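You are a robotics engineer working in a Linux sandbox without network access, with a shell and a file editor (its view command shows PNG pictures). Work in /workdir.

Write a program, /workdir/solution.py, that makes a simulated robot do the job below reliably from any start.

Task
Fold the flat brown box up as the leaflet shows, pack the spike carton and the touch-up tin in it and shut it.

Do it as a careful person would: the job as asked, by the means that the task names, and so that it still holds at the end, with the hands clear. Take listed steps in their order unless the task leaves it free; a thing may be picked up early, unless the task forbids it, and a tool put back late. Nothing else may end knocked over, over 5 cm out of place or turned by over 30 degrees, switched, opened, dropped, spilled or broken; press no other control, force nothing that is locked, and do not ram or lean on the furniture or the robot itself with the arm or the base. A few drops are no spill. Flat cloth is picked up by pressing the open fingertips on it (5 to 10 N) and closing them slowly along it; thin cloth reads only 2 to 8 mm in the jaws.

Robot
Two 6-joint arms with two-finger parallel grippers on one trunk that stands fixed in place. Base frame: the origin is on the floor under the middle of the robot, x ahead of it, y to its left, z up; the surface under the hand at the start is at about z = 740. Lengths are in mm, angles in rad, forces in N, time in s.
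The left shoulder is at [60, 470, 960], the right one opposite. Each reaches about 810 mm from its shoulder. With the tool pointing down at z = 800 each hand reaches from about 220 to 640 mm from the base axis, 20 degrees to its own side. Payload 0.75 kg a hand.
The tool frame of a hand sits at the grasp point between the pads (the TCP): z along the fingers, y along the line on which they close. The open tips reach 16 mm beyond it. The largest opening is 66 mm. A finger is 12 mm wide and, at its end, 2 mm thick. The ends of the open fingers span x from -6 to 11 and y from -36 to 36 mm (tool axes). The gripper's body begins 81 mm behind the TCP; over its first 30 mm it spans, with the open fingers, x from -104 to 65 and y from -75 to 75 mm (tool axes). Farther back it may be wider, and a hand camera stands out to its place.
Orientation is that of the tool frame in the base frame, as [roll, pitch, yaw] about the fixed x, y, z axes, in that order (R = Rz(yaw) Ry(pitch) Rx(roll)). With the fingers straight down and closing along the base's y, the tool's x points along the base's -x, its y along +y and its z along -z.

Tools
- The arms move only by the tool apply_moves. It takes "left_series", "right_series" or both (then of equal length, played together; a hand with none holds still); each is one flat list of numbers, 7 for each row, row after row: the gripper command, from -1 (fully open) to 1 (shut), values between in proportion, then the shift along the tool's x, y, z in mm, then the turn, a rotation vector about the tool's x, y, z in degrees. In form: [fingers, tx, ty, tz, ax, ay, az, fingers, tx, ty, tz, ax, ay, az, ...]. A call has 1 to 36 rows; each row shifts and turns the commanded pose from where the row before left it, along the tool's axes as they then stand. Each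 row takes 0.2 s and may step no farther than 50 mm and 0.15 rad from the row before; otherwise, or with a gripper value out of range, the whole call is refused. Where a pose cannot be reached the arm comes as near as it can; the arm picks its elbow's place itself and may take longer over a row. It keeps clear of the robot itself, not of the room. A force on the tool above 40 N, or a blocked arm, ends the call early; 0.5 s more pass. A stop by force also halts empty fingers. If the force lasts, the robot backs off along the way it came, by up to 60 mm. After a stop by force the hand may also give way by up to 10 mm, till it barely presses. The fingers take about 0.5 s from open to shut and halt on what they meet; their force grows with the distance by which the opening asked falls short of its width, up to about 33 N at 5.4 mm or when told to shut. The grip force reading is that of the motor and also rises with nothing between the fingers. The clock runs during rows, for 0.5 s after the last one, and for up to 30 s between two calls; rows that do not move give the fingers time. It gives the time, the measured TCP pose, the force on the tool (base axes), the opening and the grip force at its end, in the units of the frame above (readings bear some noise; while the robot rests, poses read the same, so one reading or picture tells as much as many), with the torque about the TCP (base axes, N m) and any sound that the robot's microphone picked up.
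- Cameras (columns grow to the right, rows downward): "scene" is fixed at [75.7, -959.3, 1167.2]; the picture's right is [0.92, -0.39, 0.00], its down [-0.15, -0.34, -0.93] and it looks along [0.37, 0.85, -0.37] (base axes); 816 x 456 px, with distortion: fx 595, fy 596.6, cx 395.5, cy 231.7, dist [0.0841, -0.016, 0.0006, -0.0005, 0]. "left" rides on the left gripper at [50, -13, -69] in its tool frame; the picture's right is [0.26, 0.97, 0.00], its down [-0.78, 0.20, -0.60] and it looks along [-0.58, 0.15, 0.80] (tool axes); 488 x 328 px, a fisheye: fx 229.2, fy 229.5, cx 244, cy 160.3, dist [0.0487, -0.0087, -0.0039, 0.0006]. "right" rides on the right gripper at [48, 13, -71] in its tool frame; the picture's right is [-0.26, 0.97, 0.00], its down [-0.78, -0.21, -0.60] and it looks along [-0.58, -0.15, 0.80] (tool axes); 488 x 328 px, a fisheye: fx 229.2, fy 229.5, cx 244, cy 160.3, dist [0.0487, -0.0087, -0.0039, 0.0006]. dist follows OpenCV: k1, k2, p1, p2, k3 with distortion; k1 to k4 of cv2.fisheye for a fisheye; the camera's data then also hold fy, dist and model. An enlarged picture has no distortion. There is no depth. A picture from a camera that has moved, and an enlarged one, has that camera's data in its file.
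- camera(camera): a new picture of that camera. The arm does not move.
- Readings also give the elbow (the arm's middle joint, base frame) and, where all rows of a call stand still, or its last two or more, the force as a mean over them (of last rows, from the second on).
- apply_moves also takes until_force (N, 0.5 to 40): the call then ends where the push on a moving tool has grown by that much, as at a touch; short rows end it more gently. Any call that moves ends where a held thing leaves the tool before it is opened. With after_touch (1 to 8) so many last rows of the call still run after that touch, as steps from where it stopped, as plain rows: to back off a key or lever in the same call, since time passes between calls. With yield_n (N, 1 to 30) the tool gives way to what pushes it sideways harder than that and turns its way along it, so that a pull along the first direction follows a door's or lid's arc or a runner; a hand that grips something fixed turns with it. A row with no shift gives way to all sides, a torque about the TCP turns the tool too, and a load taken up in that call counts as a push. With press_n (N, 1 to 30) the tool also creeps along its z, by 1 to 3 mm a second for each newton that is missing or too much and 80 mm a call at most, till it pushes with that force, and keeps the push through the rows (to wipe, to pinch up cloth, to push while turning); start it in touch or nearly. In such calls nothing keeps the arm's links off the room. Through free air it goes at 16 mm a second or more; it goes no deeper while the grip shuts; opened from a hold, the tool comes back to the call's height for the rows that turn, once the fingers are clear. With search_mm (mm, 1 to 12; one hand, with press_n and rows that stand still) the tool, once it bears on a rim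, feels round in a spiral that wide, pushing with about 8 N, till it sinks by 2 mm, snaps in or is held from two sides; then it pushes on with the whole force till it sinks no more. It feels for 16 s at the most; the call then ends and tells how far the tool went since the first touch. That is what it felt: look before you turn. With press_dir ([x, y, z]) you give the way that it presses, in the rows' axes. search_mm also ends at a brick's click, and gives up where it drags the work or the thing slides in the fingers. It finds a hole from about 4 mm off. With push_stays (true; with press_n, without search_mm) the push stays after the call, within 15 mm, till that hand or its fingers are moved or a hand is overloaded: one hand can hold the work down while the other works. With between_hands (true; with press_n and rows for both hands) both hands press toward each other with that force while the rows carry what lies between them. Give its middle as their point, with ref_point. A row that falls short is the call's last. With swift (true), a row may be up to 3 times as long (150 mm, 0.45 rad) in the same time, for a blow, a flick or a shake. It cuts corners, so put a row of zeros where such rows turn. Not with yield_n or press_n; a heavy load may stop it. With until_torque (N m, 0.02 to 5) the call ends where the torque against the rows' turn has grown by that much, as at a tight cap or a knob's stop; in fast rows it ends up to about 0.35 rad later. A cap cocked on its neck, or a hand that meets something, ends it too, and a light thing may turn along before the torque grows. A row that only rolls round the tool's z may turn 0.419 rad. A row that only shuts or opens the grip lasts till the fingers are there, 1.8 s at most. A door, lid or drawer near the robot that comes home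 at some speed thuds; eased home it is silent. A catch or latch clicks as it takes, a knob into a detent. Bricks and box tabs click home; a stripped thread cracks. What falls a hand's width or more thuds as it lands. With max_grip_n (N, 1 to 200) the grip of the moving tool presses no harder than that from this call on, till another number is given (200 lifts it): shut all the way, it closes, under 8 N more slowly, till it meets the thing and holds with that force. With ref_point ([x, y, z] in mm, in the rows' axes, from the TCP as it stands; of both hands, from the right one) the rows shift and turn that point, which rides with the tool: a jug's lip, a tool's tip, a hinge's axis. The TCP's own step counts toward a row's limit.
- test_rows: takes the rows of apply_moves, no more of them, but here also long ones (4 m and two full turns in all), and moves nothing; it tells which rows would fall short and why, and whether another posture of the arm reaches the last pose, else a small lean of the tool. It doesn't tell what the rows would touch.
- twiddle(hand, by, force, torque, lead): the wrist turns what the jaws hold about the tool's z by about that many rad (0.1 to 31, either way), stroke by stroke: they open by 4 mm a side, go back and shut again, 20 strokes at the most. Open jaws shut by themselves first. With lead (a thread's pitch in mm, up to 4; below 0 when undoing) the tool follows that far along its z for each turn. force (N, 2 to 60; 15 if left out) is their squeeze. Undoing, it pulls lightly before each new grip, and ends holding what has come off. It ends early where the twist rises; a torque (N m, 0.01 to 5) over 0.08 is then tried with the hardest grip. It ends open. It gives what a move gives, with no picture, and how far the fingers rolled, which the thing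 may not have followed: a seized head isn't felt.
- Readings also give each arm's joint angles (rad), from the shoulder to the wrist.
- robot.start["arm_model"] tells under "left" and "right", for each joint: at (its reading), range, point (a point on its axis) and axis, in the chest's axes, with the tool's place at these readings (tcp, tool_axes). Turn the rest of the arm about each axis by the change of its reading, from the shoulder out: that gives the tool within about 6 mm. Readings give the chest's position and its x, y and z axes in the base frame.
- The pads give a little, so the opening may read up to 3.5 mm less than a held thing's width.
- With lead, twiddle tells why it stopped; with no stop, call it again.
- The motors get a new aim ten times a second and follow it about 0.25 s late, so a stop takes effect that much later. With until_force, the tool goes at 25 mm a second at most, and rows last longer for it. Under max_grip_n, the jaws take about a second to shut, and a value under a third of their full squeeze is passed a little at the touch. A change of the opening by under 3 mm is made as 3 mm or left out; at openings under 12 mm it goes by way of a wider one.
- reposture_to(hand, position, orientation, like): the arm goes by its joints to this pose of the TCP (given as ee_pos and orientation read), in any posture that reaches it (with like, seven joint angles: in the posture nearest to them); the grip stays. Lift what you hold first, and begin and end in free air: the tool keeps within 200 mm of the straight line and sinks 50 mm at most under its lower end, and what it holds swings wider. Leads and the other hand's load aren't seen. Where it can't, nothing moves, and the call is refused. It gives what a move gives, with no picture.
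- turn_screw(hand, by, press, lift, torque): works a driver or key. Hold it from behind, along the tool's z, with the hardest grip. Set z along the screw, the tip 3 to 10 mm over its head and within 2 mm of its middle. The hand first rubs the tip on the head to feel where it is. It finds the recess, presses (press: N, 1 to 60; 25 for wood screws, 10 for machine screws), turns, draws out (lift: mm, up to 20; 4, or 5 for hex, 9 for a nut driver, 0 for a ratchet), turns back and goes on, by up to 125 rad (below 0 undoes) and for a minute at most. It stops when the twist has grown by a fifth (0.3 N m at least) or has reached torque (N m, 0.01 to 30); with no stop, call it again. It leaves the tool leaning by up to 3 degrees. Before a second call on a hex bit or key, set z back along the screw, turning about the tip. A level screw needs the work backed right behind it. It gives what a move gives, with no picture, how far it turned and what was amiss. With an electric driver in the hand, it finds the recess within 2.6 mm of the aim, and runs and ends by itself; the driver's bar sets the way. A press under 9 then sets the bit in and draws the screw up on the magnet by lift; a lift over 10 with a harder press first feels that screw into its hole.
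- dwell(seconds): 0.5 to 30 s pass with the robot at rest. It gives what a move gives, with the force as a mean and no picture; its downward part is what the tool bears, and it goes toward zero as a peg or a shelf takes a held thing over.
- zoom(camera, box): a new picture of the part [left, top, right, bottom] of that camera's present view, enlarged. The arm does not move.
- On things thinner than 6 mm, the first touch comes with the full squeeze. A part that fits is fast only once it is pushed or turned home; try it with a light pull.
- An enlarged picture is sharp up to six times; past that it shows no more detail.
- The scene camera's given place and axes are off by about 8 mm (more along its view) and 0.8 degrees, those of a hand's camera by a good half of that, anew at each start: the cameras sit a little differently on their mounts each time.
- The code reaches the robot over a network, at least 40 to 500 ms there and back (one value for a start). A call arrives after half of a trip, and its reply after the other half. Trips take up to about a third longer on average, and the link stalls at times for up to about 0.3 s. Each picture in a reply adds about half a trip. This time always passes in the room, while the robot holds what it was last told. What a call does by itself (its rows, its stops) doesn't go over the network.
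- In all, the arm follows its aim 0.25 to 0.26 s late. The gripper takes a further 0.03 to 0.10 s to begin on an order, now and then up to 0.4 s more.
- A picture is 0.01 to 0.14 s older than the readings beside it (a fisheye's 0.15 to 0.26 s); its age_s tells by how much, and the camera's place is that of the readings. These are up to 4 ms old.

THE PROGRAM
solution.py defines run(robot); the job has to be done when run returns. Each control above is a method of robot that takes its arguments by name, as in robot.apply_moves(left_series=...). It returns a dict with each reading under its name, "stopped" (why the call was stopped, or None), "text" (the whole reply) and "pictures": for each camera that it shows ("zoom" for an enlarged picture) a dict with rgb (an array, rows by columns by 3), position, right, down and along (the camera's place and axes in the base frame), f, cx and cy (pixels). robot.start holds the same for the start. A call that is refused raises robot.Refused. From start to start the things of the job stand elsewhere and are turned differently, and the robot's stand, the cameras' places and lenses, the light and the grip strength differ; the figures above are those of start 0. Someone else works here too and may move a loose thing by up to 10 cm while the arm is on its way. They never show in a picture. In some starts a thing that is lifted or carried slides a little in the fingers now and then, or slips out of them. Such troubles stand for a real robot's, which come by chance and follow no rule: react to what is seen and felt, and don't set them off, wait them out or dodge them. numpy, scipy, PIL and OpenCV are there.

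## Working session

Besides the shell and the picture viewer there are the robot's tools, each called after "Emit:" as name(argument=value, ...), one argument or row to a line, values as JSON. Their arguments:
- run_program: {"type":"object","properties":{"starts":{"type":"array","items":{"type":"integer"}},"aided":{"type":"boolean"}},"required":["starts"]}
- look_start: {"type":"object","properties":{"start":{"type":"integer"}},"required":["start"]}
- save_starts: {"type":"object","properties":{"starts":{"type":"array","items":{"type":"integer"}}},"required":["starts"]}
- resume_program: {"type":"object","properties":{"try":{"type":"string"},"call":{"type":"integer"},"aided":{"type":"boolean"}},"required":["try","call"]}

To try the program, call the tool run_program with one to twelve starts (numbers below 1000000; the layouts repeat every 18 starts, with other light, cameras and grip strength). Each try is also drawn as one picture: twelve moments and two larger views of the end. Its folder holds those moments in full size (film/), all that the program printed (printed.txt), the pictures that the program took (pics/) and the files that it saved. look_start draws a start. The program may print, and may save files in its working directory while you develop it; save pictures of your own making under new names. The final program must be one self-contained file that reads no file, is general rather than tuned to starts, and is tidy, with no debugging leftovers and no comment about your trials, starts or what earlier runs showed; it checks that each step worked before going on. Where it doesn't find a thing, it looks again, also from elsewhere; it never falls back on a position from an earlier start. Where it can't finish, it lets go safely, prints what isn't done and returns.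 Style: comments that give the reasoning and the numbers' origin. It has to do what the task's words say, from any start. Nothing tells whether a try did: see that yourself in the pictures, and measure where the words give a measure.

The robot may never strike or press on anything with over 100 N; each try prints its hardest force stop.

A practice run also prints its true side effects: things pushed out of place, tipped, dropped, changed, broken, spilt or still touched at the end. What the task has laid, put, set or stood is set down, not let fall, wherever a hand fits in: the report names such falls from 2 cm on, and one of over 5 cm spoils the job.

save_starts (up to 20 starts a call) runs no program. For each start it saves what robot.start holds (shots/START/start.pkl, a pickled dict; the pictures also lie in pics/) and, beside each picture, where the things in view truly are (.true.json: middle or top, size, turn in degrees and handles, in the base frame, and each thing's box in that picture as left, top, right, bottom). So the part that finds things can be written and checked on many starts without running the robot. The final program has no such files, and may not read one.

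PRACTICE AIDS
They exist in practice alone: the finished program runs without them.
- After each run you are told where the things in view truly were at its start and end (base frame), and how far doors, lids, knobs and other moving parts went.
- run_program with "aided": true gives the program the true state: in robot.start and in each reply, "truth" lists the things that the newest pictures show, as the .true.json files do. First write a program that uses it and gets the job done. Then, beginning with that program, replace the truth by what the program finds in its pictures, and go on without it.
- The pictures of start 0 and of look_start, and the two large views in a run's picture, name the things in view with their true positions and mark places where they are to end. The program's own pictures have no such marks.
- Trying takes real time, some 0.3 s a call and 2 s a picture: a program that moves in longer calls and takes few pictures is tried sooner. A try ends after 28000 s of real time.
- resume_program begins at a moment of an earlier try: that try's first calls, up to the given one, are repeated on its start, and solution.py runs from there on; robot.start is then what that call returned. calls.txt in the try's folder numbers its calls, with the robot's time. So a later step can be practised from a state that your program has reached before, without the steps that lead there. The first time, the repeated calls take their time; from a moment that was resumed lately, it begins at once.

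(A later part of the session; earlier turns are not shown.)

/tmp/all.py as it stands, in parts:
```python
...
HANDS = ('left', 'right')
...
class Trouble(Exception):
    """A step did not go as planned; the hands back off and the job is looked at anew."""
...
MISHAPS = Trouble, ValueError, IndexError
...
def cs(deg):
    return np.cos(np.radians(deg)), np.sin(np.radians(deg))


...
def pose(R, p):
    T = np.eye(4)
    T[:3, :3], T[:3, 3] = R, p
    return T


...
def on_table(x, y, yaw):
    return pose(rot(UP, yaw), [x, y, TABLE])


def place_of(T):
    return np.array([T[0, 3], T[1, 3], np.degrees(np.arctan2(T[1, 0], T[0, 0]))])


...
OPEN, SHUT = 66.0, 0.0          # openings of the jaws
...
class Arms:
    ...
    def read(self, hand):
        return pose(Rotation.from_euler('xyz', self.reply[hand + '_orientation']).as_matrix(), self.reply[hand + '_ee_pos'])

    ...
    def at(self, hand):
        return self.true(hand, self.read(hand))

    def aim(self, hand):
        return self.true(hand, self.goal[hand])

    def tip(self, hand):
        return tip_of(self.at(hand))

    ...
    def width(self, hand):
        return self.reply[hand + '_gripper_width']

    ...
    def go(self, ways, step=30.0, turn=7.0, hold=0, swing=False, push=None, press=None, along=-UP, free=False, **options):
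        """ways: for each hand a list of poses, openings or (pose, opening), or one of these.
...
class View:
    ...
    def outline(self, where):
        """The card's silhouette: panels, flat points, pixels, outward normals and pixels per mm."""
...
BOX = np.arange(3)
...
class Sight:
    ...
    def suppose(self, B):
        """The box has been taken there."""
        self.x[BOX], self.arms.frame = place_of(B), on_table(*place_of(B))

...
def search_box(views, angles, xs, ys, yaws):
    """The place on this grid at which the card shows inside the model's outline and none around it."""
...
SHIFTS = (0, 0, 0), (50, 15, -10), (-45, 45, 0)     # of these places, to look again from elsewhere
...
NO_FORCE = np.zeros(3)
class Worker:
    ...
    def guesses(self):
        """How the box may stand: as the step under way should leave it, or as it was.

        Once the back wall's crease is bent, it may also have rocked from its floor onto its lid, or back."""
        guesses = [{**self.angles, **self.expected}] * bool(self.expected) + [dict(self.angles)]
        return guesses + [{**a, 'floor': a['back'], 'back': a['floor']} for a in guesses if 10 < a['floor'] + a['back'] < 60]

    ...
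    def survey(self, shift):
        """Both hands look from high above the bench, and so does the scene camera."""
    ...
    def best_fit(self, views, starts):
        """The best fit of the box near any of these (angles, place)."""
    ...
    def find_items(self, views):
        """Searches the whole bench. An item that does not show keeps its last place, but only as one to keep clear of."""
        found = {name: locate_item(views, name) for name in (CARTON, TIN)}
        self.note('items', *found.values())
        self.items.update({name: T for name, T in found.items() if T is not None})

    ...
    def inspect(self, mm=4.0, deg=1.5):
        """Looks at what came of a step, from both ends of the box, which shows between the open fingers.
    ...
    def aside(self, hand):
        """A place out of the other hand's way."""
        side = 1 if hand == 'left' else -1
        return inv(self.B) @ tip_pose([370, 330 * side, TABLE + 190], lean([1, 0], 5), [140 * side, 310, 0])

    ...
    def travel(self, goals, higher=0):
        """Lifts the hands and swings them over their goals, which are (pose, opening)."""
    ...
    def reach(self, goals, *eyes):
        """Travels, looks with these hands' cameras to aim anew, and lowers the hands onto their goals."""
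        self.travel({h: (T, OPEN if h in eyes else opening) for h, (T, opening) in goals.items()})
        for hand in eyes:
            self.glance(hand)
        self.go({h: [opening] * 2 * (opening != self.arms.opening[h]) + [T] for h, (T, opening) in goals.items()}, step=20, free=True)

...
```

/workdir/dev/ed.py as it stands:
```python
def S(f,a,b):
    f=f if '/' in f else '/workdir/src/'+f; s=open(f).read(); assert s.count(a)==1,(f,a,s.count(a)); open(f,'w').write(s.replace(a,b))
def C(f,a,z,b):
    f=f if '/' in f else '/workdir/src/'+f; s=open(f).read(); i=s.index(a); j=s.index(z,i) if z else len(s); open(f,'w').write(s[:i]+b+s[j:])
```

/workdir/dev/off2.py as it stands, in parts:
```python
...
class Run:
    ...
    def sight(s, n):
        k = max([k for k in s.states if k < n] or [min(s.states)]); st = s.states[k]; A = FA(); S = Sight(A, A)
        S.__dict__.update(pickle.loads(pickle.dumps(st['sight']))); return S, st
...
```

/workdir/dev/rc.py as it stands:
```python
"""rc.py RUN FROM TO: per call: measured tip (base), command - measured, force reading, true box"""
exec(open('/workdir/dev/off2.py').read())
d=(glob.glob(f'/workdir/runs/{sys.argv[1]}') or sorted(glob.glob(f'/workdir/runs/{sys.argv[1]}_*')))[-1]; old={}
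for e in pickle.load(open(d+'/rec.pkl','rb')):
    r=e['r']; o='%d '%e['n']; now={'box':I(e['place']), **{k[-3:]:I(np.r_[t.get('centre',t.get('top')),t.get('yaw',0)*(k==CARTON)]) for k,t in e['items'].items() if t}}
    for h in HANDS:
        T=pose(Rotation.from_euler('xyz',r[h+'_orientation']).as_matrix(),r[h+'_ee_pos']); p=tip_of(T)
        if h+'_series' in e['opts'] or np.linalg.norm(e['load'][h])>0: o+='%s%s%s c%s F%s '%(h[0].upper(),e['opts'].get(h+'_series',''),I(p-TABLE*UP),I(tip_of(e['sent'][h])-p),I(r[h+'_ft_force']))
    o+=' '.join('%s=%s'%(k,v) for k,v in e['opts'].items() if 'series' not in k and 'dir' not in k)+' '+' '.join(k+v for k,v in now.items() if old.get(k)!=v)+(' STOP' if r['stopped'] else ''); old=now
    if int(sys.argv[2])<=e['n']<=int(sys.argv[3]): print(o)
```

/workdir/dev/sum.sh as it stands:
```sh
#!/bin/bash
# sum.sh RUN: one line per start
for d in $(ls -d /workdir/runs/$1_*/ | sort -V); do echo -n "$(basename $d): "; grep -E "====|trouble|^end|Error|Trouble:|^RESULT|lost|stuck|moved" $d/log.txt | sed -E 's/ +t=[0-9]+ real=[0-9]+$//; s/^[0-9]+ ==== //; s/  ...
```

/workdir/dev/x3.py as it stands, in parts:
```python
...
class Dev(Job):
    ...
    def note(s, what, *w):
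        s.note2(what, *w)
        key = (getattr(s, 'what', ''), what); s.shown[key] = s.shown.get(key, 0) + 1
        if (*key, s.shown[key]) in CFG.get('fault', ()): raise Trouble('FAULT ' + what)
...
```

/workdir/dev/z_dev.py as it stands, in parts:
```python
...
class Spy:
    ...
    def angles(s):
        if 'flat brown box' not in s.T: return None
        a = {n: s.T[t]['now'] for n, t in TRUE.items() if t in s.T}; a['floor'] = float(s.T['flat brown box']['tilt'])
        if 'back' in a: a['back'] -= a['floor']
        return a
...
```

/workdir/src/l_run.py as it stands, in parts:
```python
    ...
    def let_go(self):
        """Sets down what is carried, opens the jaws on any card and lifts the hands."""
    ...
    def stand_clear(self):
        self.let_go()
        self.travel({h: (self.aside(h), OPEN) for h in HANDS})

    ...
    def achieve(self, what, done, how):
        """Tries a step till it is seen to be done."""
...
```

Emit:
run_program(
  starts=[93,96,91],
  aided=true,
)

```text
start 93: the program ran to its end; ended at 1489 s after 749 calls; force stops 0; side effects: none; picture: runs/090_start93/film.png
truly, at the start (base frame, mm): flat brown box middle [442.0, 9.0, 742.0], turned -164.0 degrees; spike carton middle [620.0, 271.0, 750.0], turned 24.0 degrees; flat brown box inside top [442.0, 8.0, 743.0], turned -164.0 degrees; touch-up tin middle [347.0, 264.0, 750.0], turned 120.0 degrees; flat brown box inner wall middle [395.0, 170.0, 742.0], turned to 0.0 degrees (shut 90.0, open 0.0); flat brown box right side middle [333.0, -23.0, 742.0], turned to -0.0 degrees (shut 90.0, open 0.0); flat brown box right front ear middle [303.0, 81.0, 742.0], turned to -0.0 degrees (shut 90.0, open 0.0); flat brown box wall top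 middle [403.0, 142.0, 742.0], turned to -0.0 degrees (shut 90.0, open 0.0); flat brown box right back ear middle [364.0, -126.0, 742.0], turned to -0.0 degrees (shut 90.0, open 0.0); flat brown box front wall middle [411.0, 113.0, 742.0], turned to 0.0 degrees (shut 90.0, open 0.0); flat brown box left front ear middle [520.0, 144.0, 742.0], turned to -0.0 degrees (shut 90.0, open 0.0); flat brown box back wall middle [473.0, -94.0, 742.0], turned to -0.1 degrees (shut 90.0, open 0.0); flat brown box right lid wing middle [404.0, -225.0, 741.0], turned to -0.0 degrees (shut 90.0, open 0.0); flat brown box left side middle [551.0, 41.0, 742.0], turned to -0.0 degrees (shut 90.0, open 0.0); flat brown box lid middle [502.0, -193.0, 741.0], turned to 0.1 degrees (shut 90.0, open 0.0); flat brown box left back ear middle [581.0, -62.0, 742.0], turned to -0.0 degrees (shut 90.0, open 0.0)
truly, at the end (base frame, mm): flat brown box middle [383.0, -293.0, 741.0], turned -178.0 degrees; spike carton middle [353.0, -302.0, 753.0], turned -87.0 degrees; flat brown box inside top [383.0, -295.0, 743.0], turned -178.0 degrees; touch-up tin middle [419.0, -307.0, 753.0], turned 63.0 degrees; flat brown box lid flap middle [388.0, -415.0, 943.0], turned to 66.0 degrees (shut 90.0, open 0.0); flat brown box lid middle [388.0, -423.0, 856.0], turned to 35.7 degrees (shut 90.0, open 0.0); flat brown box right lid wing middle [309.0, -406.0, 862.0], turned to 99.4 degrees (shut 90.0, open 0.0); flat brown box left lid wing middle [466.0, -400.0, 862.0], turned to 99.4 degrees (shut 90.0, open 0.0); flat brown box right back ear middle [329.0, -376.0, 768.0], turned to 86.0 degrees (shut 90.0, open 0.0); flat brown box back wall middle [387.0, -393.0, 761.0], turned to 46.1 degrees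 (shut 90.0, open 0.0); flat brown box left back ear middle [444.0, -371.0, 768.0], turned to 86.0 degrees (shut 90.0, open 0.0); flat brown box wall top middle [380.0, -215.0, 795.0], turned to 87.2 degrees (shut 90.0, open 0.0); flat brown box right side middle [296.0, -297.0, 768.0], turned to 89.1 degrees (shut 90.0, open 0.0); flat brown box left side middle [470.0, -290.0, 768.0], turned to 89.1 degrees (shut 90.0, open 0.0); flat brown box inner wall middle [381.0, -219.0, 769.0], turned to 92.0 degrees (shut 90.0, open 0.0); blue spike middle [503.0, -435.0, 785.0], turned -81.0 degrees
truly, parts that move: flat brown box inner wall turns from 90 (shut) to 0 (open) degrees: 0 at the start, 0 to 110.6 on the way, 92 at the end; flat brown box right side turns from 90 (shut) to 0 (open) degrees: -0 at the start, -0 to 160.9 on the way, 89.1 at the end; flat brown box right front ear turns from 90 (shut) to 0 (open) degrees: -0 at the start, -78.1 to 138.9 on the way, 89.6 at the end; flat brown box wall top turns from 90 (shut) to 0 (open) degrees: -0 at the start, -0.1 to 98.5 on the way, 87.2 at the end; flat brown box right back ear turns from 90 (shut) to 0 (open) degrees: -0 at the start, -78.1 to 140.9 on the way, 86 at the end; flat brown box front wall turns from 90 (shut) to 0 (open) degrees: 0 at the start, 0 to 90.8 on the way, 89.5 at the end; flat brown box left front ear turns from 90 (shut) to 0 (open) degrees: -0 at the start, -78.8 to 137.9 on the way, 89.6 at the end; flat brown box back wall turns from 90 (shut) to 0 (open) degrees: -0.1 at the start, -1.5 to 90.5 on the way, 46.1 at the end

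start 96: the program ran to its end; ended at 1140 s after 639 calls; force stops 1, the hardest at 47 N; side effects: none; picture: runs/090_start96/film.png
truly, at the start (base frame, mm): flat brown box middle [457.0, -54.0, 742.0], turned 16.0 degrees; spike carton middle [315.0, 187.0, 753.0], turned -82.0 degrees; flat brown box inside top [456.0, -52.0, 743.0], turned 16.0 degrees; touch-up tin middle [631.0, 266.0, 750.0], turned 34.0 degrees; flat brown box left side middle [348.0, -86.0, 741.0], turned to 0.0 degrees (shut 90.0, open 0.0); flat brown box lid middle [397.0, 149.0, 741.0], turned to 0.0 degrees (shut 90.0, open 0.0); flat brown box lid flap middle [369.0, 243.0, 741.0], turned to 0.0 degrees (shut 90.0, open 0.0); flat brown box left lid wing middle [298.0, 123.0, 741.0], turned to 0.0 degrees (shut 90.0, open 0.0); flat brown box left back ear middle [318.0, 17.0, 741.0], turned to 0.0 degrees (shut 90.0, open 0.0); flat brown box right lid wing middle [494.0, 181.0, 741.0], turned to 0.0 degrees (shut 90.0, open 0.0); flat brown box left front ear middle [379.0, -189.0, 741.0], turned to 0.0 degrees (shut 90.0, open 0.0); flat brown box back wall middle [426.0, 50.0, 741.0], turned to -0.0 degrees (shut 90.0, open 0.0); flat brown box front wall middle [487.0, -158.0, 741.0], turned to 0.0 degrees (shut 90.0, open 0.0); flat brown box right back ear middle [535.0, 81.0, 742.0], turned to 0.0 degrees (shut 90.0, open 0.0); flat brown box wall top middle [496.0, -186.0, 741.0], turned to 0.0 degrees (shut 90.0, open 0.0); flat brown box inner wall middle [504.0, -215.0, 741.0], turned to 0.0 degrees (shut 90.0, open 0.0)
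truly, at the end (base frame, mm): flat brown box middle [413.0, -126.0, 741.0], turned 15.0 degrees; spike carton middle [589.0, 182.0, 750.0], turned 120.0 degrees; flat brown box inside top [413.0, -125.0, 743.0], turned 15.0 degrees; touch-up tin middle [631.0, 266.0, 750.0], turned 34.0 degrees; flat brown box wall top middle [444.0, -237.0, 786.0], turned to 42.0 degrees (shut 90.0, open 0.0); flat brown box inner wall middle [437.0, -213.0, 797.0], turned to 69.4 degrees (shut 90.0, open 0.0); flat brown box left front ear middle [379.0, -219.0, 769.0], turned to 85.8 degrees (shut 90.0, open 0.0); flat brown box front wall middle [439.0, -221.0, 762.0], turned to 50.8 degrees (shut 90.0, open 0.0); flat brown box left side middle [329.0, -149.0, 768.0], turned to 88.2 degrees (shut 90.0, open 0.0); flat brown box right front ear middle [491.0, -188.0, 769.0], turned to 85.8 degrees (shut 90.0, open 0.0); flat brown box lid flap middle [332.0, 172.0, 742.0], turned to 1.3 degrees (shut 90.0, open 0.0); blue spike middle [551.0, -455.0, 785.0], turned -90.0 degrees; blue spike middle [601.0, -455.0, 785.0], turned -90.0 degrees; flat brown box right lid wing middle [456.0, 108.0, 742.0], turned to 0.2 degrees (shut 90.0, open 0.0); flat brown box right side middle [498.0, -103.0, 768.0], turned to 88.2 degrees (shut 90.0, open 0.0); flat brown box lid middle [358.0, 78.0, 742.0], turned to -0.2 degrees (shut 90.0, open 0.0)
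truly, parts that move: flat brown box left side turns from 90 (shut) to 0 (open) degrees: 0 at the start, 0 to 160.9 on the way, 88.2 at the end; flat brown box lid turns from 90 (shut) to 0 (open) degrees: 0 at the start, -1.6 to 2.2 on the way, -0.2 at the end; flat brown box lid flap turns from 90 (shut) to 0 (open) degrees: 0 at the start, -0.8 to 1.3 on the way, 1.3 at the end; flat brown box left lid wing turns from 90 (shut) to 0 (open) degrees: 0 at the start, -0.8 to 0.8 on the way, 0.3 at the end; flat brown box left back ear turns from 90 (shut) to 0 (open) degrees: 0 at the start, -77.9 to 141.1 on the way, 66.5 at the end; flat brown box right lid wing turns from 90 (shut) to 0 (open) degrees: 0 at the start, 0 to 0.7 on the way, 0.2 at the end; flat brown box left front ear turns from 90 (shut) to 0 (open) degrees: 0 at the start, -77.9 to 137.2 on the way, 85.8 at the end; flat brown box back wall turns from 90 (shut) to 0 (open) degrees: -0 at the start, -2.7 to 5.1 on the way, 0.1 at the end

start 91: the program ran to its end; ended at 1690 s after 726 calls; force stops 0; side effects: none; picture: runs/090_start91/film.png
truly, at the start (base frame, mm): flat brown box middle [442.0, -162.0, 741.0], turned -18.0 degrees; spike carton middle [582.0, 164.0, 752.0], turned -159.0 degrees; flat brown box inside top [443.0, -161.0, 743.0], turned -18.0 degrees; touch-up tin middle [325.0, 137.0, 750.0], turned 159.0 degrees; flat brown box left side middle [335.0, -127.0, 741.0], turned to -0.0 degrees (shut 90.0, open 0.0); flat brown box left front ear middle [301.0, -229.0, 741.0], turned to -0.0 degrees (shut 90.0, open 0.0); flat brown box left back ear middle [368.0, -25.0, 741.0], turned to 0.0 degrees (shut 90.0, open 0.0); flat brown box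 front wall middle [408.0, -265.0, 741.0], turned to -0.0 degrees (shut 90.0, open 0.0); flat brown box wall top middle [399.0, -293.0, 741.0], turned to 0.0 degrees (shut 90.0, open 0.0); flat brown box inner wall middle [390.0, -321.0, 741.0], turned to 0.0 degrees (shut 90.0, open 0.0); flat brown box back wall middle [476.0, -59.0, 741.0], turned to 0.0 degrees (shut 90.0, open 0.0); flat brown box right side middle [550.0, -197.0, 741.0], turned to 0.0 degrees (shut 90.0, open 0.0); flat brown box left lid wing middle [412.0, 74.0, 741.0], turned to 0.0 degrees (shut 90.0, open 0.0); flat brown box right front ear middle [516.0, -300.0, 741.0], turned to 0.0 degrees (shut 90.0, open 0.0); flat brown box lid middle [508.0, 39.0, 741.0], turned to 0.0 degrees (shut 90.0, open 0.0); flat brown box right back ear middle [583.0, -95.0, 741.0], turned to 0.0 degrees (shut 90.0, open 0.0)
truly, at the end (base frame, mm): flat brown box wall top middle [398.0, -93.0, 795.0], turned to 89.3 degrees (shut 90.0, open 0.0); flat brown box front wall middle [398.0, -96.0, 768.0], turned to 89.5 degrees (shut 90.0, open 0.0); flat brown box inner wall middle [399.0, -89.0, 768.0], turned to 89.9 degrees (shut 90.0, open 0.0); flat brown box left back ear middle [362.0, 70.0, 768.0], turned to 89.5 degrees (shut 90.0, open 0.0); flat brown box back wall middle [419.0, 67.0, 768.0], turned to 87.8 degrees (shut 90.0, open 0.0); blue spike middle [551.0, -555.0, 785.0], turned -90.0 degrees; blue spike middle [601.0, -555.0, 785.0], turned -90.0 degrees; flat brown box lid middle [409.0, -8.0, 792.0], turned to 94.3 degrees (shut 90.0, open 0.0); flat brown box left side middle [322.0, -4.0, 768.0], turned to 89.7 degrees (shut 90.0, open 0.0); flat brown box left lid wing middle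 [331.0, 0.0, 771.0], turned to 98.8 degrees (shut 90.0, open 0.0); flat brown box right side middle [494.0, -26.0, 768.0], turned to 89.7 degrees (shut 90.0, open 0.0); drilled block middle [628.0, -555.0, 760.0], turned -90.0 degrees; blue spike middle [653.0, -555.0, 785.0], turned -90.0 degrees; blue spike middle [707.0, -555.0, 785.0], turned -90.0 degrees
truly, parts that move: flat brown box left side turns from 90 (shut) to 0 (open) degrees: -0 at the start, -0 to 160.8 on the way, 89.7 at the end; flat brown box left front ear turns from 90 (shut) to 0 (open) degrees: -0 at the start, -77.6 to 139.4 on the way, 89.6 at the end; flat brown box left back ear turns from 90 (shut) to 0 (open) degrees: 0 at the start, -77.5 to 141.4 on the way, 89.5 at the end; flat brown box front wall turns from 90 (shut) to 0 (open) degrees: -0 at the start, -0.1 to 90.7 on the way, 89.5 at the end; flat brown box wall top turns from 90 (shut) to 0 (open) degrees: 0 at the start, 0 to 98.5 on the way, 89.3 at the end; flat brown box inner wall turns from 90 (shut) to 0 (open) degrees: 0 at the start, 0 to 109.4 on the way, 89.9 at the end; flat brown box back wall turns from 90 (shut) to 0 (open) degrees: 0 at the start, -1.6 to 90.5 on the way, 87.8 at the end; flat brown box right side turns from 90 (shut) to 0 (open) degrees: 0 at the start, 0 to 161 on the way, 89.7 at the end
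```

```bash
cd /workdir; dev/sum.sh 090; grep -A45 "trouble FAULT tuck" runs/090_start93/log.txt | grep -v "^$" | cut -c1-190; echo -----; grep -B4 -A60 "trouble FAULT \." runs/090_start96/log.txt | grep -v "^$" | cut -c1-190
```

```text
090_start91: near;61 trouble FAULT slid;near;far;be-;be+;fe-;fe+;front bent;front wall;297 trouble FAULT .;front wall;tabs;351 trouble FAULT press;tabs;back wall;439 trouble FAULT tray;RESULT The left hand could not be lifted: (left hand): the arm was blocked; the commanded ;wing-;wing+;flap;542 trouble FAULT over;lid up;tabs again;carton;tin;626 trouble FAULT there;tin;lid shut;673 trouble FAULT close;lid shut;RESULT The box is packed and shut.;end n=726;
090_start93: near;41 trouble FAULT over;near;far;be+;131 trouble FAULT grip;be+;be-;fe+;fe-;front bent;245 trouble FAULT under;front bent;front wall;318 trouble FAULT pinch;tabs;tabs;tabs;back wall;wing+;486 trouble FAULT lifted;wing+;wing-;flap;lid up;tabs again;carton;625 trouble FAULT there;carton;tin;lid shut;699 trouble FAULT tuck;RESULT Stopped: the box is not to be seen. Not done: lid shut;end n=749;
090_start96: near;far;86 trouble FAULT lifted;far;be-;be+;fe-;186 trouble FAULT over;fe+;front bent;229 trouble FAULT raised;front bent;front wall;285 trouble FAULT .;front wall;front wall;362 trouble (left hand):  47 N ;front wall;front wall;front wall;front wall;front wall;RESULT Stopped: it did not come out right. Not done: front wall, tabs, back wall, wing-, w;end n=639;
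699 trouble FAULT tuck | 
714 items (353,-299,-87) (419,-303,0) | BW=47 L=37 LF=66 be+=86 be-=86 box(383,-293,-178)d(17,319,3) ton(353,-302,753,-87,0) tin(419,-307,753,0,0)
714 look survey 0.28/1361 err(1,149,-4) d(24,165,-2) [T=43 BW=0 L=0 LF=60] T+43 BW-47 L-37 LF-6 S++5 be--6 | 
729 items (352,-299,-87) (419,-304,0) | 
729 look survey 0.33/925 err(-1,20,0) d(27,294,1) [BW=53 L=0 LF=60 S-=95] BW+6 L-36 LF-6 S-+6 be--5 | 
744 items (353,-299,-87) (420,-303,0) | 
744 look survey 0.44/1459 err(-5,145,-2) d(30,169,0) [T=39 BW=0 L=0 LF=57] T+39 BW-46 L-36 LF-9 S++5 be--5 | 
RESULT Stopped: the box is not to be seen. Not done: lid shut
DONE 
end n=749 t=1489 real=1164
-----
282 . R(-11,-75,80)(-5,3,-1) w50 f(1,0,-6) | FW=77 WT=2 fe+=88 fe-=87
283 . R(-11,-62,87)(-4,3,0) w46 f(-6,-6,0) | FW=89 fe-=90
284 . R(-11,-51,86)(-4,3,-1) w46 f(-5,-11,2) | WT=15 IW=10 fe+=90 fe-=91
285 . R(-11,-45,83)(-4,2,-2) w46 f(-4,-11,2) | WT=30 fe+=94
285 trouble FAULT . | 
300 items (591,190,120) (634,273,0) | FW=48 WT=12 IW=1 fe+=84 fe-=81 box(372,77,0)d(7,70,-4)
300 look survey 0.90/726 err(1,6,0) d(8,72,-4) [FW=48 WT=0 IW=0 fe+=78 fe-=80] WT-12 fe+-6 | 
304 look all 0.96/387 err(2,2,0) d(0,-4,0) [FW=53 WT=2 IW=0 fe+=89 fe-=84] FW+6 WT-10 fe++4 | 
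AGAIN Once more, front wall: FAULT .
304 ==== front wall  t=539 real=443
304 plan m=11 right along(-10,-82) side0 flip-1 | 
307 look right 0.95/64 err(1,3,0) d(0,0,0) FW+7 WT-12 fe++4 | 
310 hold L(-14,23,4)(-4,5,0) w0 f(-5,5,22) | be-=80
312 . R(-11,-130,24)(-3,7,1) w66 f(-3,-5,2) | FW=70 fe+=87 fe-=86
313 . R(-12,-117,31)(-4,4,-3) w65 f(-3,-7,0) | FW=85 fe+=89 fe-=89
314 . R(-8,-110,36)(0,-8,-10) w64 f(-7,-14,-1) | FW=91 fe+=93 fe-=91 box(374,78,1)d(2,1,1)
315 . R(-2,-103,47)(6,-16,-15) w56 f(-7,-19,-4) | fe+=114 fe-=102 box(376,80,2)d(2,2,1)
316 . R(-3,-81,73)(5,-3,-9) w49 f(-1,-7,-2) | WT=27 IW=9 fe+=104 fe-=97
317 . R(-7,-62,87)(1,3,-1) w45 f(-4,-9,1) | WT=32 IW=12 S+=86 fe+=98 fe-=94
318 . R(-18,-45,85)(-10,9,-2) w46 f(-3,-10,1) | WT=21 IW=4 fe+=91 fe-=92
319 . R(-18,-39,82)(-10,8,-2) w46 f(-5,-11,4) | WT=31 IW=8 fe+=95
320 . R(-18,-31,75)(-10,7,-4) w47 f(-5,-13,4) | WT=51 IW=10 fe+=102 fe-=97
321 . R(-18,-29,67)(-10,4,-5) w45 f(-7,-8,11) | WT=64 IW=19 fe-=99
322 . R(-17,-26,64)(-9,4,-1) w46 f(-8,-11,15) | IW=30 S-=85
323 . R(-17,-35,64)(-9,5,0) w44 f(2,9,5) | FW=83 WT=74 IW=27 fe+=89 fe-=89
324 . R(-17,-44,65)(-9,6,2) w44 f(1,8,7) | FW=74 WT=77 IW=26
326 back R(-7,-150,53)(1,2,0) w51 f(-3,-3,3) | FW=51 WT=42 IW=13 fe+=84 fe-=84
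327 . R(-10,-87,52)(-2,5,0) w50 f(-3,-5,3) | FW=83 WT=49 fe+=89 fe-=89
328 . R(-10,-78,50)(-2,3,-2) w50 f(-4,-7,3) | FW=90 fe+=92 fe-=92
329 . R(-10,-68,51)(-2,4,-1) w50 f(-3,-7,3) | WT=54 IW=15
330 . R(-10,-65,44)(-2,2,-3) w51 f(-4,-5,5) | WT=67 IW=26 S+=87
331 . R(-10,-61,38)(-2,3,-1) w51 f(-4,-7,6) | WT=73 IW=33 S-=87 fe-=95
332 . R(-10,-60,31)(-2,5,0) w42 f(-4,-5,6) | IW=54 fe-=92
333 . R(-10,-62,19)(-2,5,-1) w35 f(-4,-5,5) | FW=88 IW=74 fe+=89 fe-=89
334 . R(-12,-63,6)(-4,5,-4) w32 f(-5,-5,2) | WT=69 IW=85
336 . R(-14,-70,1)(-6,2,-8) w25 f(7,11,-4) | IW=95 box(377,78,3)d(1,-2,1)
337 pinch R(-18,-80,1)(-10,3,-11) w9 f(8,16,-7) | FW=90 IW=111 box(374,74,3)d(-3,-4,0)
338 eased R(-17,-81,2)(-9,3,-10) w9 f(4,11,-7) | 
339 drag R(-17,-81,1)(-9,3,0) w9 f(-5,-2,12) | 
340 drag R(-17,-81,1)(-9,3,0) w9 f(-5,-6,19) | 
342 open R(-16,-80,2)(-8,3,1) w40 f(1,2,0) | WT=65 IW=97
351 look all 0.97/483 err(1,3,0) d(10,-27,2) [FW=52 WT=5 IW=99 fe+=82 fe-=87] WT-37 IW+33 fe+-4 be-+8 | FW=52 WT=42 IW=65 fe+=86 fe-=86 be-=76 box(382,49,2)d(7,-25,-1) HEARD thud
AGAIN Once more, front wall: it did not come out right
351 ==== front wall  t=628 real=513
351 plan m=11 right along(0,-82) side0 flip-1 | 
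353 look right 0.90/31 err(1,3,0) d(0,0,0) WT-37 IW+34 fe+-4 be-+8 | HEARD 
356 hold L(-3,22,5)(-3,3,0) w0 f(-4,5,26) | 
358 . R(2,-127,34)(0,10,10) w66 f(-6,-6,11) | FW=75 fe+=88 fe-=88
359 . R(0,-115,37)(-2,6,3) w65 f(-4,-5,3) | FW=88
360 . R(2,-111,40)(0,-9,-6) w63 f(-9,-15,0) | FW=90 fe+=90 fe-=90
361 . R(6,-106,49)(4,-18,-14) w56 f(-10,-19,-4) | T=2 box(385,50,3)d(3,1,1)
362 trouble stopped in row 4 (left hand): the force on the tool passed its limit at 47 N (the readings are from after the stop); the commanded pose is now the measured one | FW=72 fe+=88 fe-
377 items (592,186,120) (635,270,0) | FW=50 fe+=85 fe-=86 T=0 box(326,-269,43)d(-80,-333,40)
377 look survey 0.42/787 err(-38,42,0) d(-106,-275,41) [FW=92 WT=80 IW=100 fe+=90 fe-=90] FW+42 WT+38 IW+36 fe++5 S-+5 fe-+4 be-+8 | 
392 items (592,186,120) (635,271,0) | 
392 look survey 0.62/731 err(-19,27,1) d(-87,-291,42) [FW=85 WT=79 IW=100 fe+=90 fe-=90] FW+35 WT+36 IW+36 fe++4 fe-+4 be-+8 | 
396 look all 1.00/418 err(2,2,0) d(-2,-33,0) [FW=53 WT=3 IW=98 fe+=96 fe-=86] WT-39 IW+34 fe++11 be-+8 | 
AGAIN Once more, front wall: stopped in row 4 (left hand): the force on the tool passed its limit at 47 N (the readings are from after the stop); the commanded pose is now the measured one
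396 ==== front wall  t=697 real=574
396 slide (372,-2,0) (55,230) (0,-30) | 
398 look left 1.00/51 err(2,3,0) d(0,0,0) WT-39 IW+34 fe++11 be-+8 | 
402 slid L(167,262,5)(-12,2,0) w0 f(-6,-4,13) R(54,21,7)(-3,-1,0) w0 f(-6,-3,6) | FW=48 box(362,-201,39)d(73,25,-4)
```

```bash
cd /workdir; python3 dev/rc.py 090_start96 361 369 | cut -c1-230; echo; python3 dev/rc.py 090_start96 285 292 | cut -c1-230; echo; python3 dev/rc.py 090_start93 699 706 | cut -c1-230; echo;  python3 dev/rc.py 090_start91 439 446 | cut -c1-230
```

```text
361 L(395,81,12) c(-12,11,-33) F(-6,9,32) R4(393,-59,48) c(-13,27,10) F(-10,-19,-4)  box(385,50,3)
362 L(398,80,18) c(-15,13,-40) F(1,0,1) R4(394,-53,57) c(-14,31,29) F(2,2,0)  box(386,69,3) STOP
363 L5(394,82,36) c(1,-3,13) F(4,-3,-4) max_grip_n=200 box(385,74,3)
364 L7(391,80,110) c(6,-4,16) F(-1,0,-4)  box(386,74,3)
365 R5(394,-53,79) c(3,2,12) F(2,2,-4) max_grip_n=200 box(385,73,3)
366 R3(393,-55,104) c(4,3,14) F(0,0,-4)  box(384,69,3)
367 L12(360,332,185) c(3,-1,6) F(5,-2,0) R12(366,-337,191) c(-1,-1,1) F(6,3,0)  box(335,-233,22)
368 L12(344,373,225) c(4,-1,7) F(1,1,-3) R12(348,-382,230) c(4,2,8) F(1,1,-3)  box(326,-269,43)

285 L(371,37,11) c(-8,14,-34) F(-3,3,22) R3(364,-41,83) c(-17,16,-2) F(-3,-12,2)  
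286 L5(371,37,39) c(3,-2,2) F(3,-2,-4) R(348,-28,85) c(-1,3,-5) F(-4,-5,2) max_grip_n=200 box(366,74,-2)
287 L6(370,34,105) c(2,-2,5) F(0,-1,-4) R(348,-27,85) c(-1,2,-5) F(-4,-4,1)  
288 R5(368,-43,108) c(2,3,11) F(1,0,-4) max_grip_n=200 box(372,77,0)
289 R1(369,-43,109) c(1,3,10) F(0,0,-4)  
290 L29(363,324,200) c(0,6,-7) F(6,-2,0) R29(367,-337,191) c(-2,-1,1) F(6,2,0)  
291 L12(389,326,233) c(5,1,-8) F(-5,3,-2) R12(400,-337,230) c(-1,0,-2) F(-4,-2,-2)  

699 L5(413,79,103) c(-6,-10,-1) F(-4,7,2) R5(401,-35,58) c(-8,10,-4) F(1,-1,3)  box(406,25,179)
700 L5(415,86,128) c(1,-6,10) F(1,0,-4) R(399,-34,58) c(-9,13,-1) F(0,-2,2) max_grip_n=200 box(405,25,179) tin(441,11,753,0)
701 L1(415,86,129) c(1,-6,9) F(1,-1,-4) R(399,-34,58) c(-9,13,-1) F(-1,0,2)  
702 R5(407,-48,75) c(0,12,15) F(2,3,-5) max_grip_n=200 
703 R5(406,-50,123) c(1,13,17) F(0,0,-4)  
704 L10(373,330,192) c(-5,-3,2) F(7,-3,-2) R10(373,-345,186) c(-4,8,5) F(6,2,-2)  box(396,-275,178) ton(366,-280,776,-93) tin(427,-287,794,0)
705 L12(401,330,226) c(-1,-6,0) F(-3,3,-1) R12(404,-345,225) c(-1,11,2) F(-5,-3,-1)  box(383,-293,-178) ton(353,-302,753,-87) tin(419,-307,753,0)

439 L(387,-16,5) c(-10,15,-36) F(-3,3,24) R16(397,-22,172) c(-1,-2,-17) F(-1,-1,7) press_n=6 
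440 L5(384,-14,26) c(3,-2,10) F(3,-3,-4) R(396,-21,173) c(0,-3,-17) F(-1,0,8) max_grip_n=200 
441 L13(370,3,43) c(14,-10,142) F(-1,1,1) R(396,-21,173) c(0,-3,-18) F(1,1,2)   STOP
442 R5(396,-23,194) c(1,2,13) F(2,2,-4) max_grip_n=200 box(388,-86,0)
443 R1(396,-22,195) c(1,1,13) F(1,2,-3)  box(387,-87,0)
444 L4(369,5,110) c(2,-3,14) F(0,-1,-4) R4(396,-23,195) c(1,1,12) F(1,1,-3)  
445 L28(357,333,186) c(2,1,4) F(6,-3,-1) R28(355,-337,189) c(-1,-3,1) F(6,2,-1)  
446 L12(388,333,225) c(4,-1,2) F(-6,3,-2) R12(386,-339,228) c(2,1,-1) F(-4,-2,-1)  
```

```bash
cd /workdir; for d in runs/07[5-9]_* runs/08[0-9]_*; do [ -f $d/log.txt ] && awk -v d=$(basename $d) '/====/{s=$3" "$4; sub(/ t=.*/,"",s)} / trouble /{t=$0; sub(/^[0-9]+ trouble /,"",t); sub(/\(the readings.*/,"",t); sub(/ \|.*/,"",t); sub(/stopped in row [0-9]+ /,"",t); sub(/the force on the tool passed its limit at/,"",t); print substr(d,1,3), s, ":", substr(t,1,50), "after", p} {p=$2}' $d/log.txt; done | grep -v "carton is not\|tin is not" | sort | uniq -c | cut -c1-130; ls -d runs/07[5-9]_* runs/08[0-9]_* | cut -c6-8 | uniq -c | tr '\n' ' '
```

```text
      2 080 far side : out of reach after plan
      2 080 near side : (left hand):  40 N  after edge
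      1 080 near side : (left hand):  40 N  after item
      1 080 near side : (left hand):  40 N  after look
      2 080 near side : (left hand):  42 N  after look
      1 080 near side : (left hand):  44 N  after look
      1 080 near side : out of reach after set
      6 080 tabs again : the box is not where it was after look
      1 081 near side : (left hand):  40 N  after look
      1 081 near side : (left hand):  43 N  after look
      1 081 near side : (right hand):  40 N  after edge
      6 082 near side : a finger has landed on the spike carton after felt
      2 082 near side : a finger has landed on the touch-up tin after felt
      4 082 spike carton : a finger has landed on the spike carton after felt
      8 082 touch-up tin : a finger has landed on the touch-up tin after felt
      1 082 wing+ : (right hand):  40 N  after push
      1 083 near side : (left hand):  40 N  after down
      1 083 near side : (left hand):  40 N  after edge
      1 083 near side : the box is not where it was after look
      1 084 near side : (left hand):  40 N  after edge
      1 084 near side : (left hand):  40 N  after push
      1 084 near side : (right hand):  40 N  after look
      2 084 near side : the box is not where it was after look
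      8 085 flap : the box is not where it was after look
      1 085 near side : (left hand):  40 N  after edge
      1 085 near side : (left hand):  40 N  after level
      1 085 tabs again : the box is not where it was after look
      1 086 lid shut : (right hand):  46 N  after look
      1 086 lid shut : (right hand):  56 N  after look
      1 087 lid shut : the box is not where it was after look
      1 087 near side : (left hand):  40 N  after edge
      1 087 near side : the spike carton has moved after item
      1 089 near side : the box is not where it was after look
      1 089 touch-up tin : (left hand): the held thing left the tool; the com after grip
      1 089 wing+ : (right hand):  40 N  after push
      1 075       1 076       1 077       1 078       1 079      12 080       4 081      12 082      12 083      10 084       5 085       1 086      12 087       1 088      12 089 
```

```bash
cd /workdir; cat > /tmp/e.py <<'E'
exec(open('/workdir/dev/ed.py').read())
C('l_run.py',"    def let_go(self):","    def achieve(",'''    def stand_clear(self):
        """Sets down what is carried, opens the jaws on any card, and draws the fingers back the way they point."""
        for h in sorted(HANDS, key=lambda h: -self.tip(h)[2]):
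            try:
                if self.arms.opening[h] == SHUT and self.arms.width(h) > 1:
                    for newtons in (6, 4) * (self.arms.width(h) > 40):
                        self.go({h: self.aim(h)}, press=newtons, hold=30)
                    self.go({h: min(self.arms.width(h) + 24, OPEN)}, push={h: NO_FORCE}, hold=2, max_grip_n=200)
                back = 40 * (self.tip(h)[2] < 190)
                self.go({h: self.aim(h) @ pose(np.eye(3), [0, 0, -back])}, push={h: NO_FORCE}, step=6, max_grip_n=200)
            except Trouble as trouble:
                print(f'The {h} hand could not be drawn back: {trouble}')
        # Card that was let go halfway may have sprung up 100 mm higher than it stood before.
        self.travel({h: (self.aside(h), OPEN) for h in HANDS}, 100)

    def recover(self):
        """Finds the box and the items anew, ever farther from where the box was, and reads how it stands."""
        last = place_of(self.B)
        for k in range(len(SHIFTS)):
            try:
                self.stand_clear()
                views = self.survey(SHIFTS[(self.tried + k) % len(SHIFTS)])
                self.find_items(views)
                grid = [value + np.arange(-6 - 4 * k, 7 + 4 * k) * step for value, step in zip(last, (25, 25, 10))]
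                starts = [(angles, place) for angles in self.guesses() for place in (last, search_box(views, angles, *grid))]
                fit = self.best_fit(views, starts)
                self.note('look', 'survey', fit)
                # With its angles wrong, even a box that is rightly placed shows little more than a third of its outline.
                if fit.share > 0.5 - 0.1 * k:
                    self.sight.suppose(on_table(*fit.x[BOX]))
                    return self.inspect(10 + 5 * k, 4)
            except MISHAPS as trouble:
                print(f'Looking again from elsewhere: {trouble}')
        raise Trouble('the box is not to be seen')

''')
S('l_run.py',"print(f'The hands could not be drawn back: {trouble}')","print(f'The hands could not be taken aside: {trouble}')")
S('k_job.py',"""        self.reach({hand: at(124, 14, 30), other""","""        beyond = 110 * cs(min(self.angles['front'], 50))[0] + 21        # the outer finger passes the wall's free end
        self.reach({hand: at(beyond + 2, 14, 30), other""")
S('k_job.py',"self.go({hand: at(122, 6, 30)}, free=True)","self.go({hand: at(beyond, 6, 30)}, free=True)")
E
python3 /tmp/e.py; grep -n "let_go" src/*.py; grep -h -A8 "==== front wall" runs/089_start*/log.txt | grep "^[0-9]* look" | head -0; grep -h -B2 "==== front wall " runs/08[79]_start*/log.txt | grep "look all" | grep -o "\[FW=[0-9]*[^]]*\]" | sort | uniq -c; grep -B3 -A25 "front wall again" runs/086*/log.txt | head -20 | cut -c1-170
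```

```text
      1 [FW=22 WT=0 IW=0]
      1 [FW=23 WT=0 IW=0 S-=87]
      4 [FW=23 WT=0 IW=0]
      1 [FW=23 WT=2 IW=0]
      9 [FW=24 WT=0 IW=0]
      4 [FW=24 WT=2 IW=0]
      2 [FW=25 WT=0 IW=0]
      1 [FW=26 WT=0 IW=0 S-=87]
      1 [FW=26 WT=0 IW=0]
498 grip L(85,-32,34)(0,-2,-1) w2 f(0,-1,3) | BW=9 S+=89
505 look all 0.91/548 err(2,-4,0) d(-10,-3,1) [T=0 FW=50 BW=11] WT+40 IW+38 L-5 be++16 fe-+7 | fe+=87 box(408,22,-179)d(-15,160,3)

505 ==== front wall again  t=1182 real=27
505 plan m=13 left along(0,-82) side20 flip1 | 
507 look left 0.72/43 err(2,-4,0) d(0,0,0) WT+40 IW+38 L-5 be++16 fe-+7 | HEARD 
510 hold R(1,22,6)(1,3,0) w0 f(0,0,24) | box(409,24,-179)d(-1,-2,0)
511 back L(-7,-153,51)(0,-1,0) w50 f(4,-2,3) | 
512 . L(-4,-87,49)(3,5,-1) w50 f(5,-4,3) | FW=59 WT=54 IW=57 fe-=88
513 . L(-5,-77,47)(2,3,-3) w50 f(5,-6,1) | FW=72
514 . L(-7,-68,47)(0,3,-4) w50 f(6,-7,4) | FW=86 fe+=89 fe-=89
515 . L(-5,-67,38)(1,0,-7) w50 f(4,-6,2) | FW=82 IW=61
516 . L(-2,-64,31)(3,0,-7) w50 f(7,-5,3) | WT=58 IW=68 S-=88
517 . L(-2,-66,22)(2,-1,-8) w43 f(7,-6,2) | FW=86 WT=66 IW=73
518 . L(-1,-68,11)(1,-2,-8) w35 f(7,-7,3) | WT=70 IW=80
519 . L(-2,-71,6)(0,-2,-4) w33 f(8,-9,7) | FW=88 WT=72 IW=82
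520 . L(-3,-74,6)(-1,-2,-3) w26 f(-7,5,5) | WT=76 IW=87
521 pinch L(-3,-81,6)(-1,3,-6) w8 f(-11,13,-7) | FW=90 WT=71 IW=109
522 eased L(-3,-81,6)(-1,3,-6) w9 f(-9,12,-7) | 
523 drag L(-3,-81,6)(-1,2,0) w9 f(2,1,11) | WT=73 IW=107
```

```bash
cd /workdir; ls; ls src dev; wc -l src/*.py; cat dev/final.sh; cat dev/mk.sh
```

```text
__pycache__
data
dev
pics
runs
shots
solution.py
src
start0
dev:
arms.py
arms_old.py
base.py
benches.pkl
bm.py
curve.py
dry.py
dry.sh
dry2.py
e1.py
e10.py
e11.py
e12.py
e13.py
e14.py
e15.py
e16.py
e17.py
e18.py
e19.py
e2.py
e20.py
e21.py
e22.py
e23.py
e24.py
e25.py
e26.py
e27.py
e28.py
e29.py
e3.py
e30.py
e31.py
e4.py
e5.py
e6.py
e7.py
e8.py
e9.py
ed.py
ev.py
ev.sh
ev_items.py
evs.py
final.sh
geo.py
holds.py
iset.py
iv.py
job.py
job_old.py
last.sh
lg.sh
lib.py
mk.sh
mkset.py
mont.py
off.py
off2.py
plan.py
rc.py
rec.py
s1.pkl
s2.pkl
s3.pkl
s4.pkl
s5.pkl
s6.pkl
show.sh
slides.py
sum.sh
unused.py
vlib.py
vw.py
x1.py
x2.py
x3.py
z_dev.py

src:
a_maths.py
b_arm.py
c_motion.py
d_blank.py
e_vision.py
f_plan.py
g_sight.py
g_sight2.py
h_items.py
i_plan2.py
j_worker.py
k_job.py
l_run.py
   125 src/a_maths.py
    85 src/b_arm.py
   138 src/c_motion.py
   100 src/d_blank.py
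   112 src/e_vision.py
   267 src/f_plan.py
   130 src/g_sight.py
   108 src/g_sight2.py
    98 src/h_items.py
   153 src/i_plan2.py
   318 src/j_worker.py
   324 src/k_job.py
    75 src/l_run.py
  2033 total
#!/bin/bash
# final.sh: the clean program -> solution.py
cd /workdir; python3 - <<'P'
import glob,re
s=''.join(open(f).read() for f in sorted(glob.glob('src/[a-z]_*.py')))
s=s.replace("    def note(self, *words):\n        pass\n\n","")
s=re.sub(r"except (\w+) as trouble:\n( +)self\.note\([^\n]*\n(?!\2)",r"except \1:\n\2pass\n",s)
s=re.sub(r"(?m)^ +self\.note\(.*\n","",s)
assert 'note(' not in s
open('solution.py','w').write(s)
P
python3 -m py_compile solution.py; wc solution.py
#!/bin/bash
# mk.sh ["python for CFG.update(...)"] [extra dev file]: src/* plus dev parts -> solution.py
cd /workdir; cat src/[a-z]_*.py dev/z_dev.py dev/x3.py $2 > solution.py; echo "CFG.update($1)" >> solution.py; python3 -m py_compile solution.py
```

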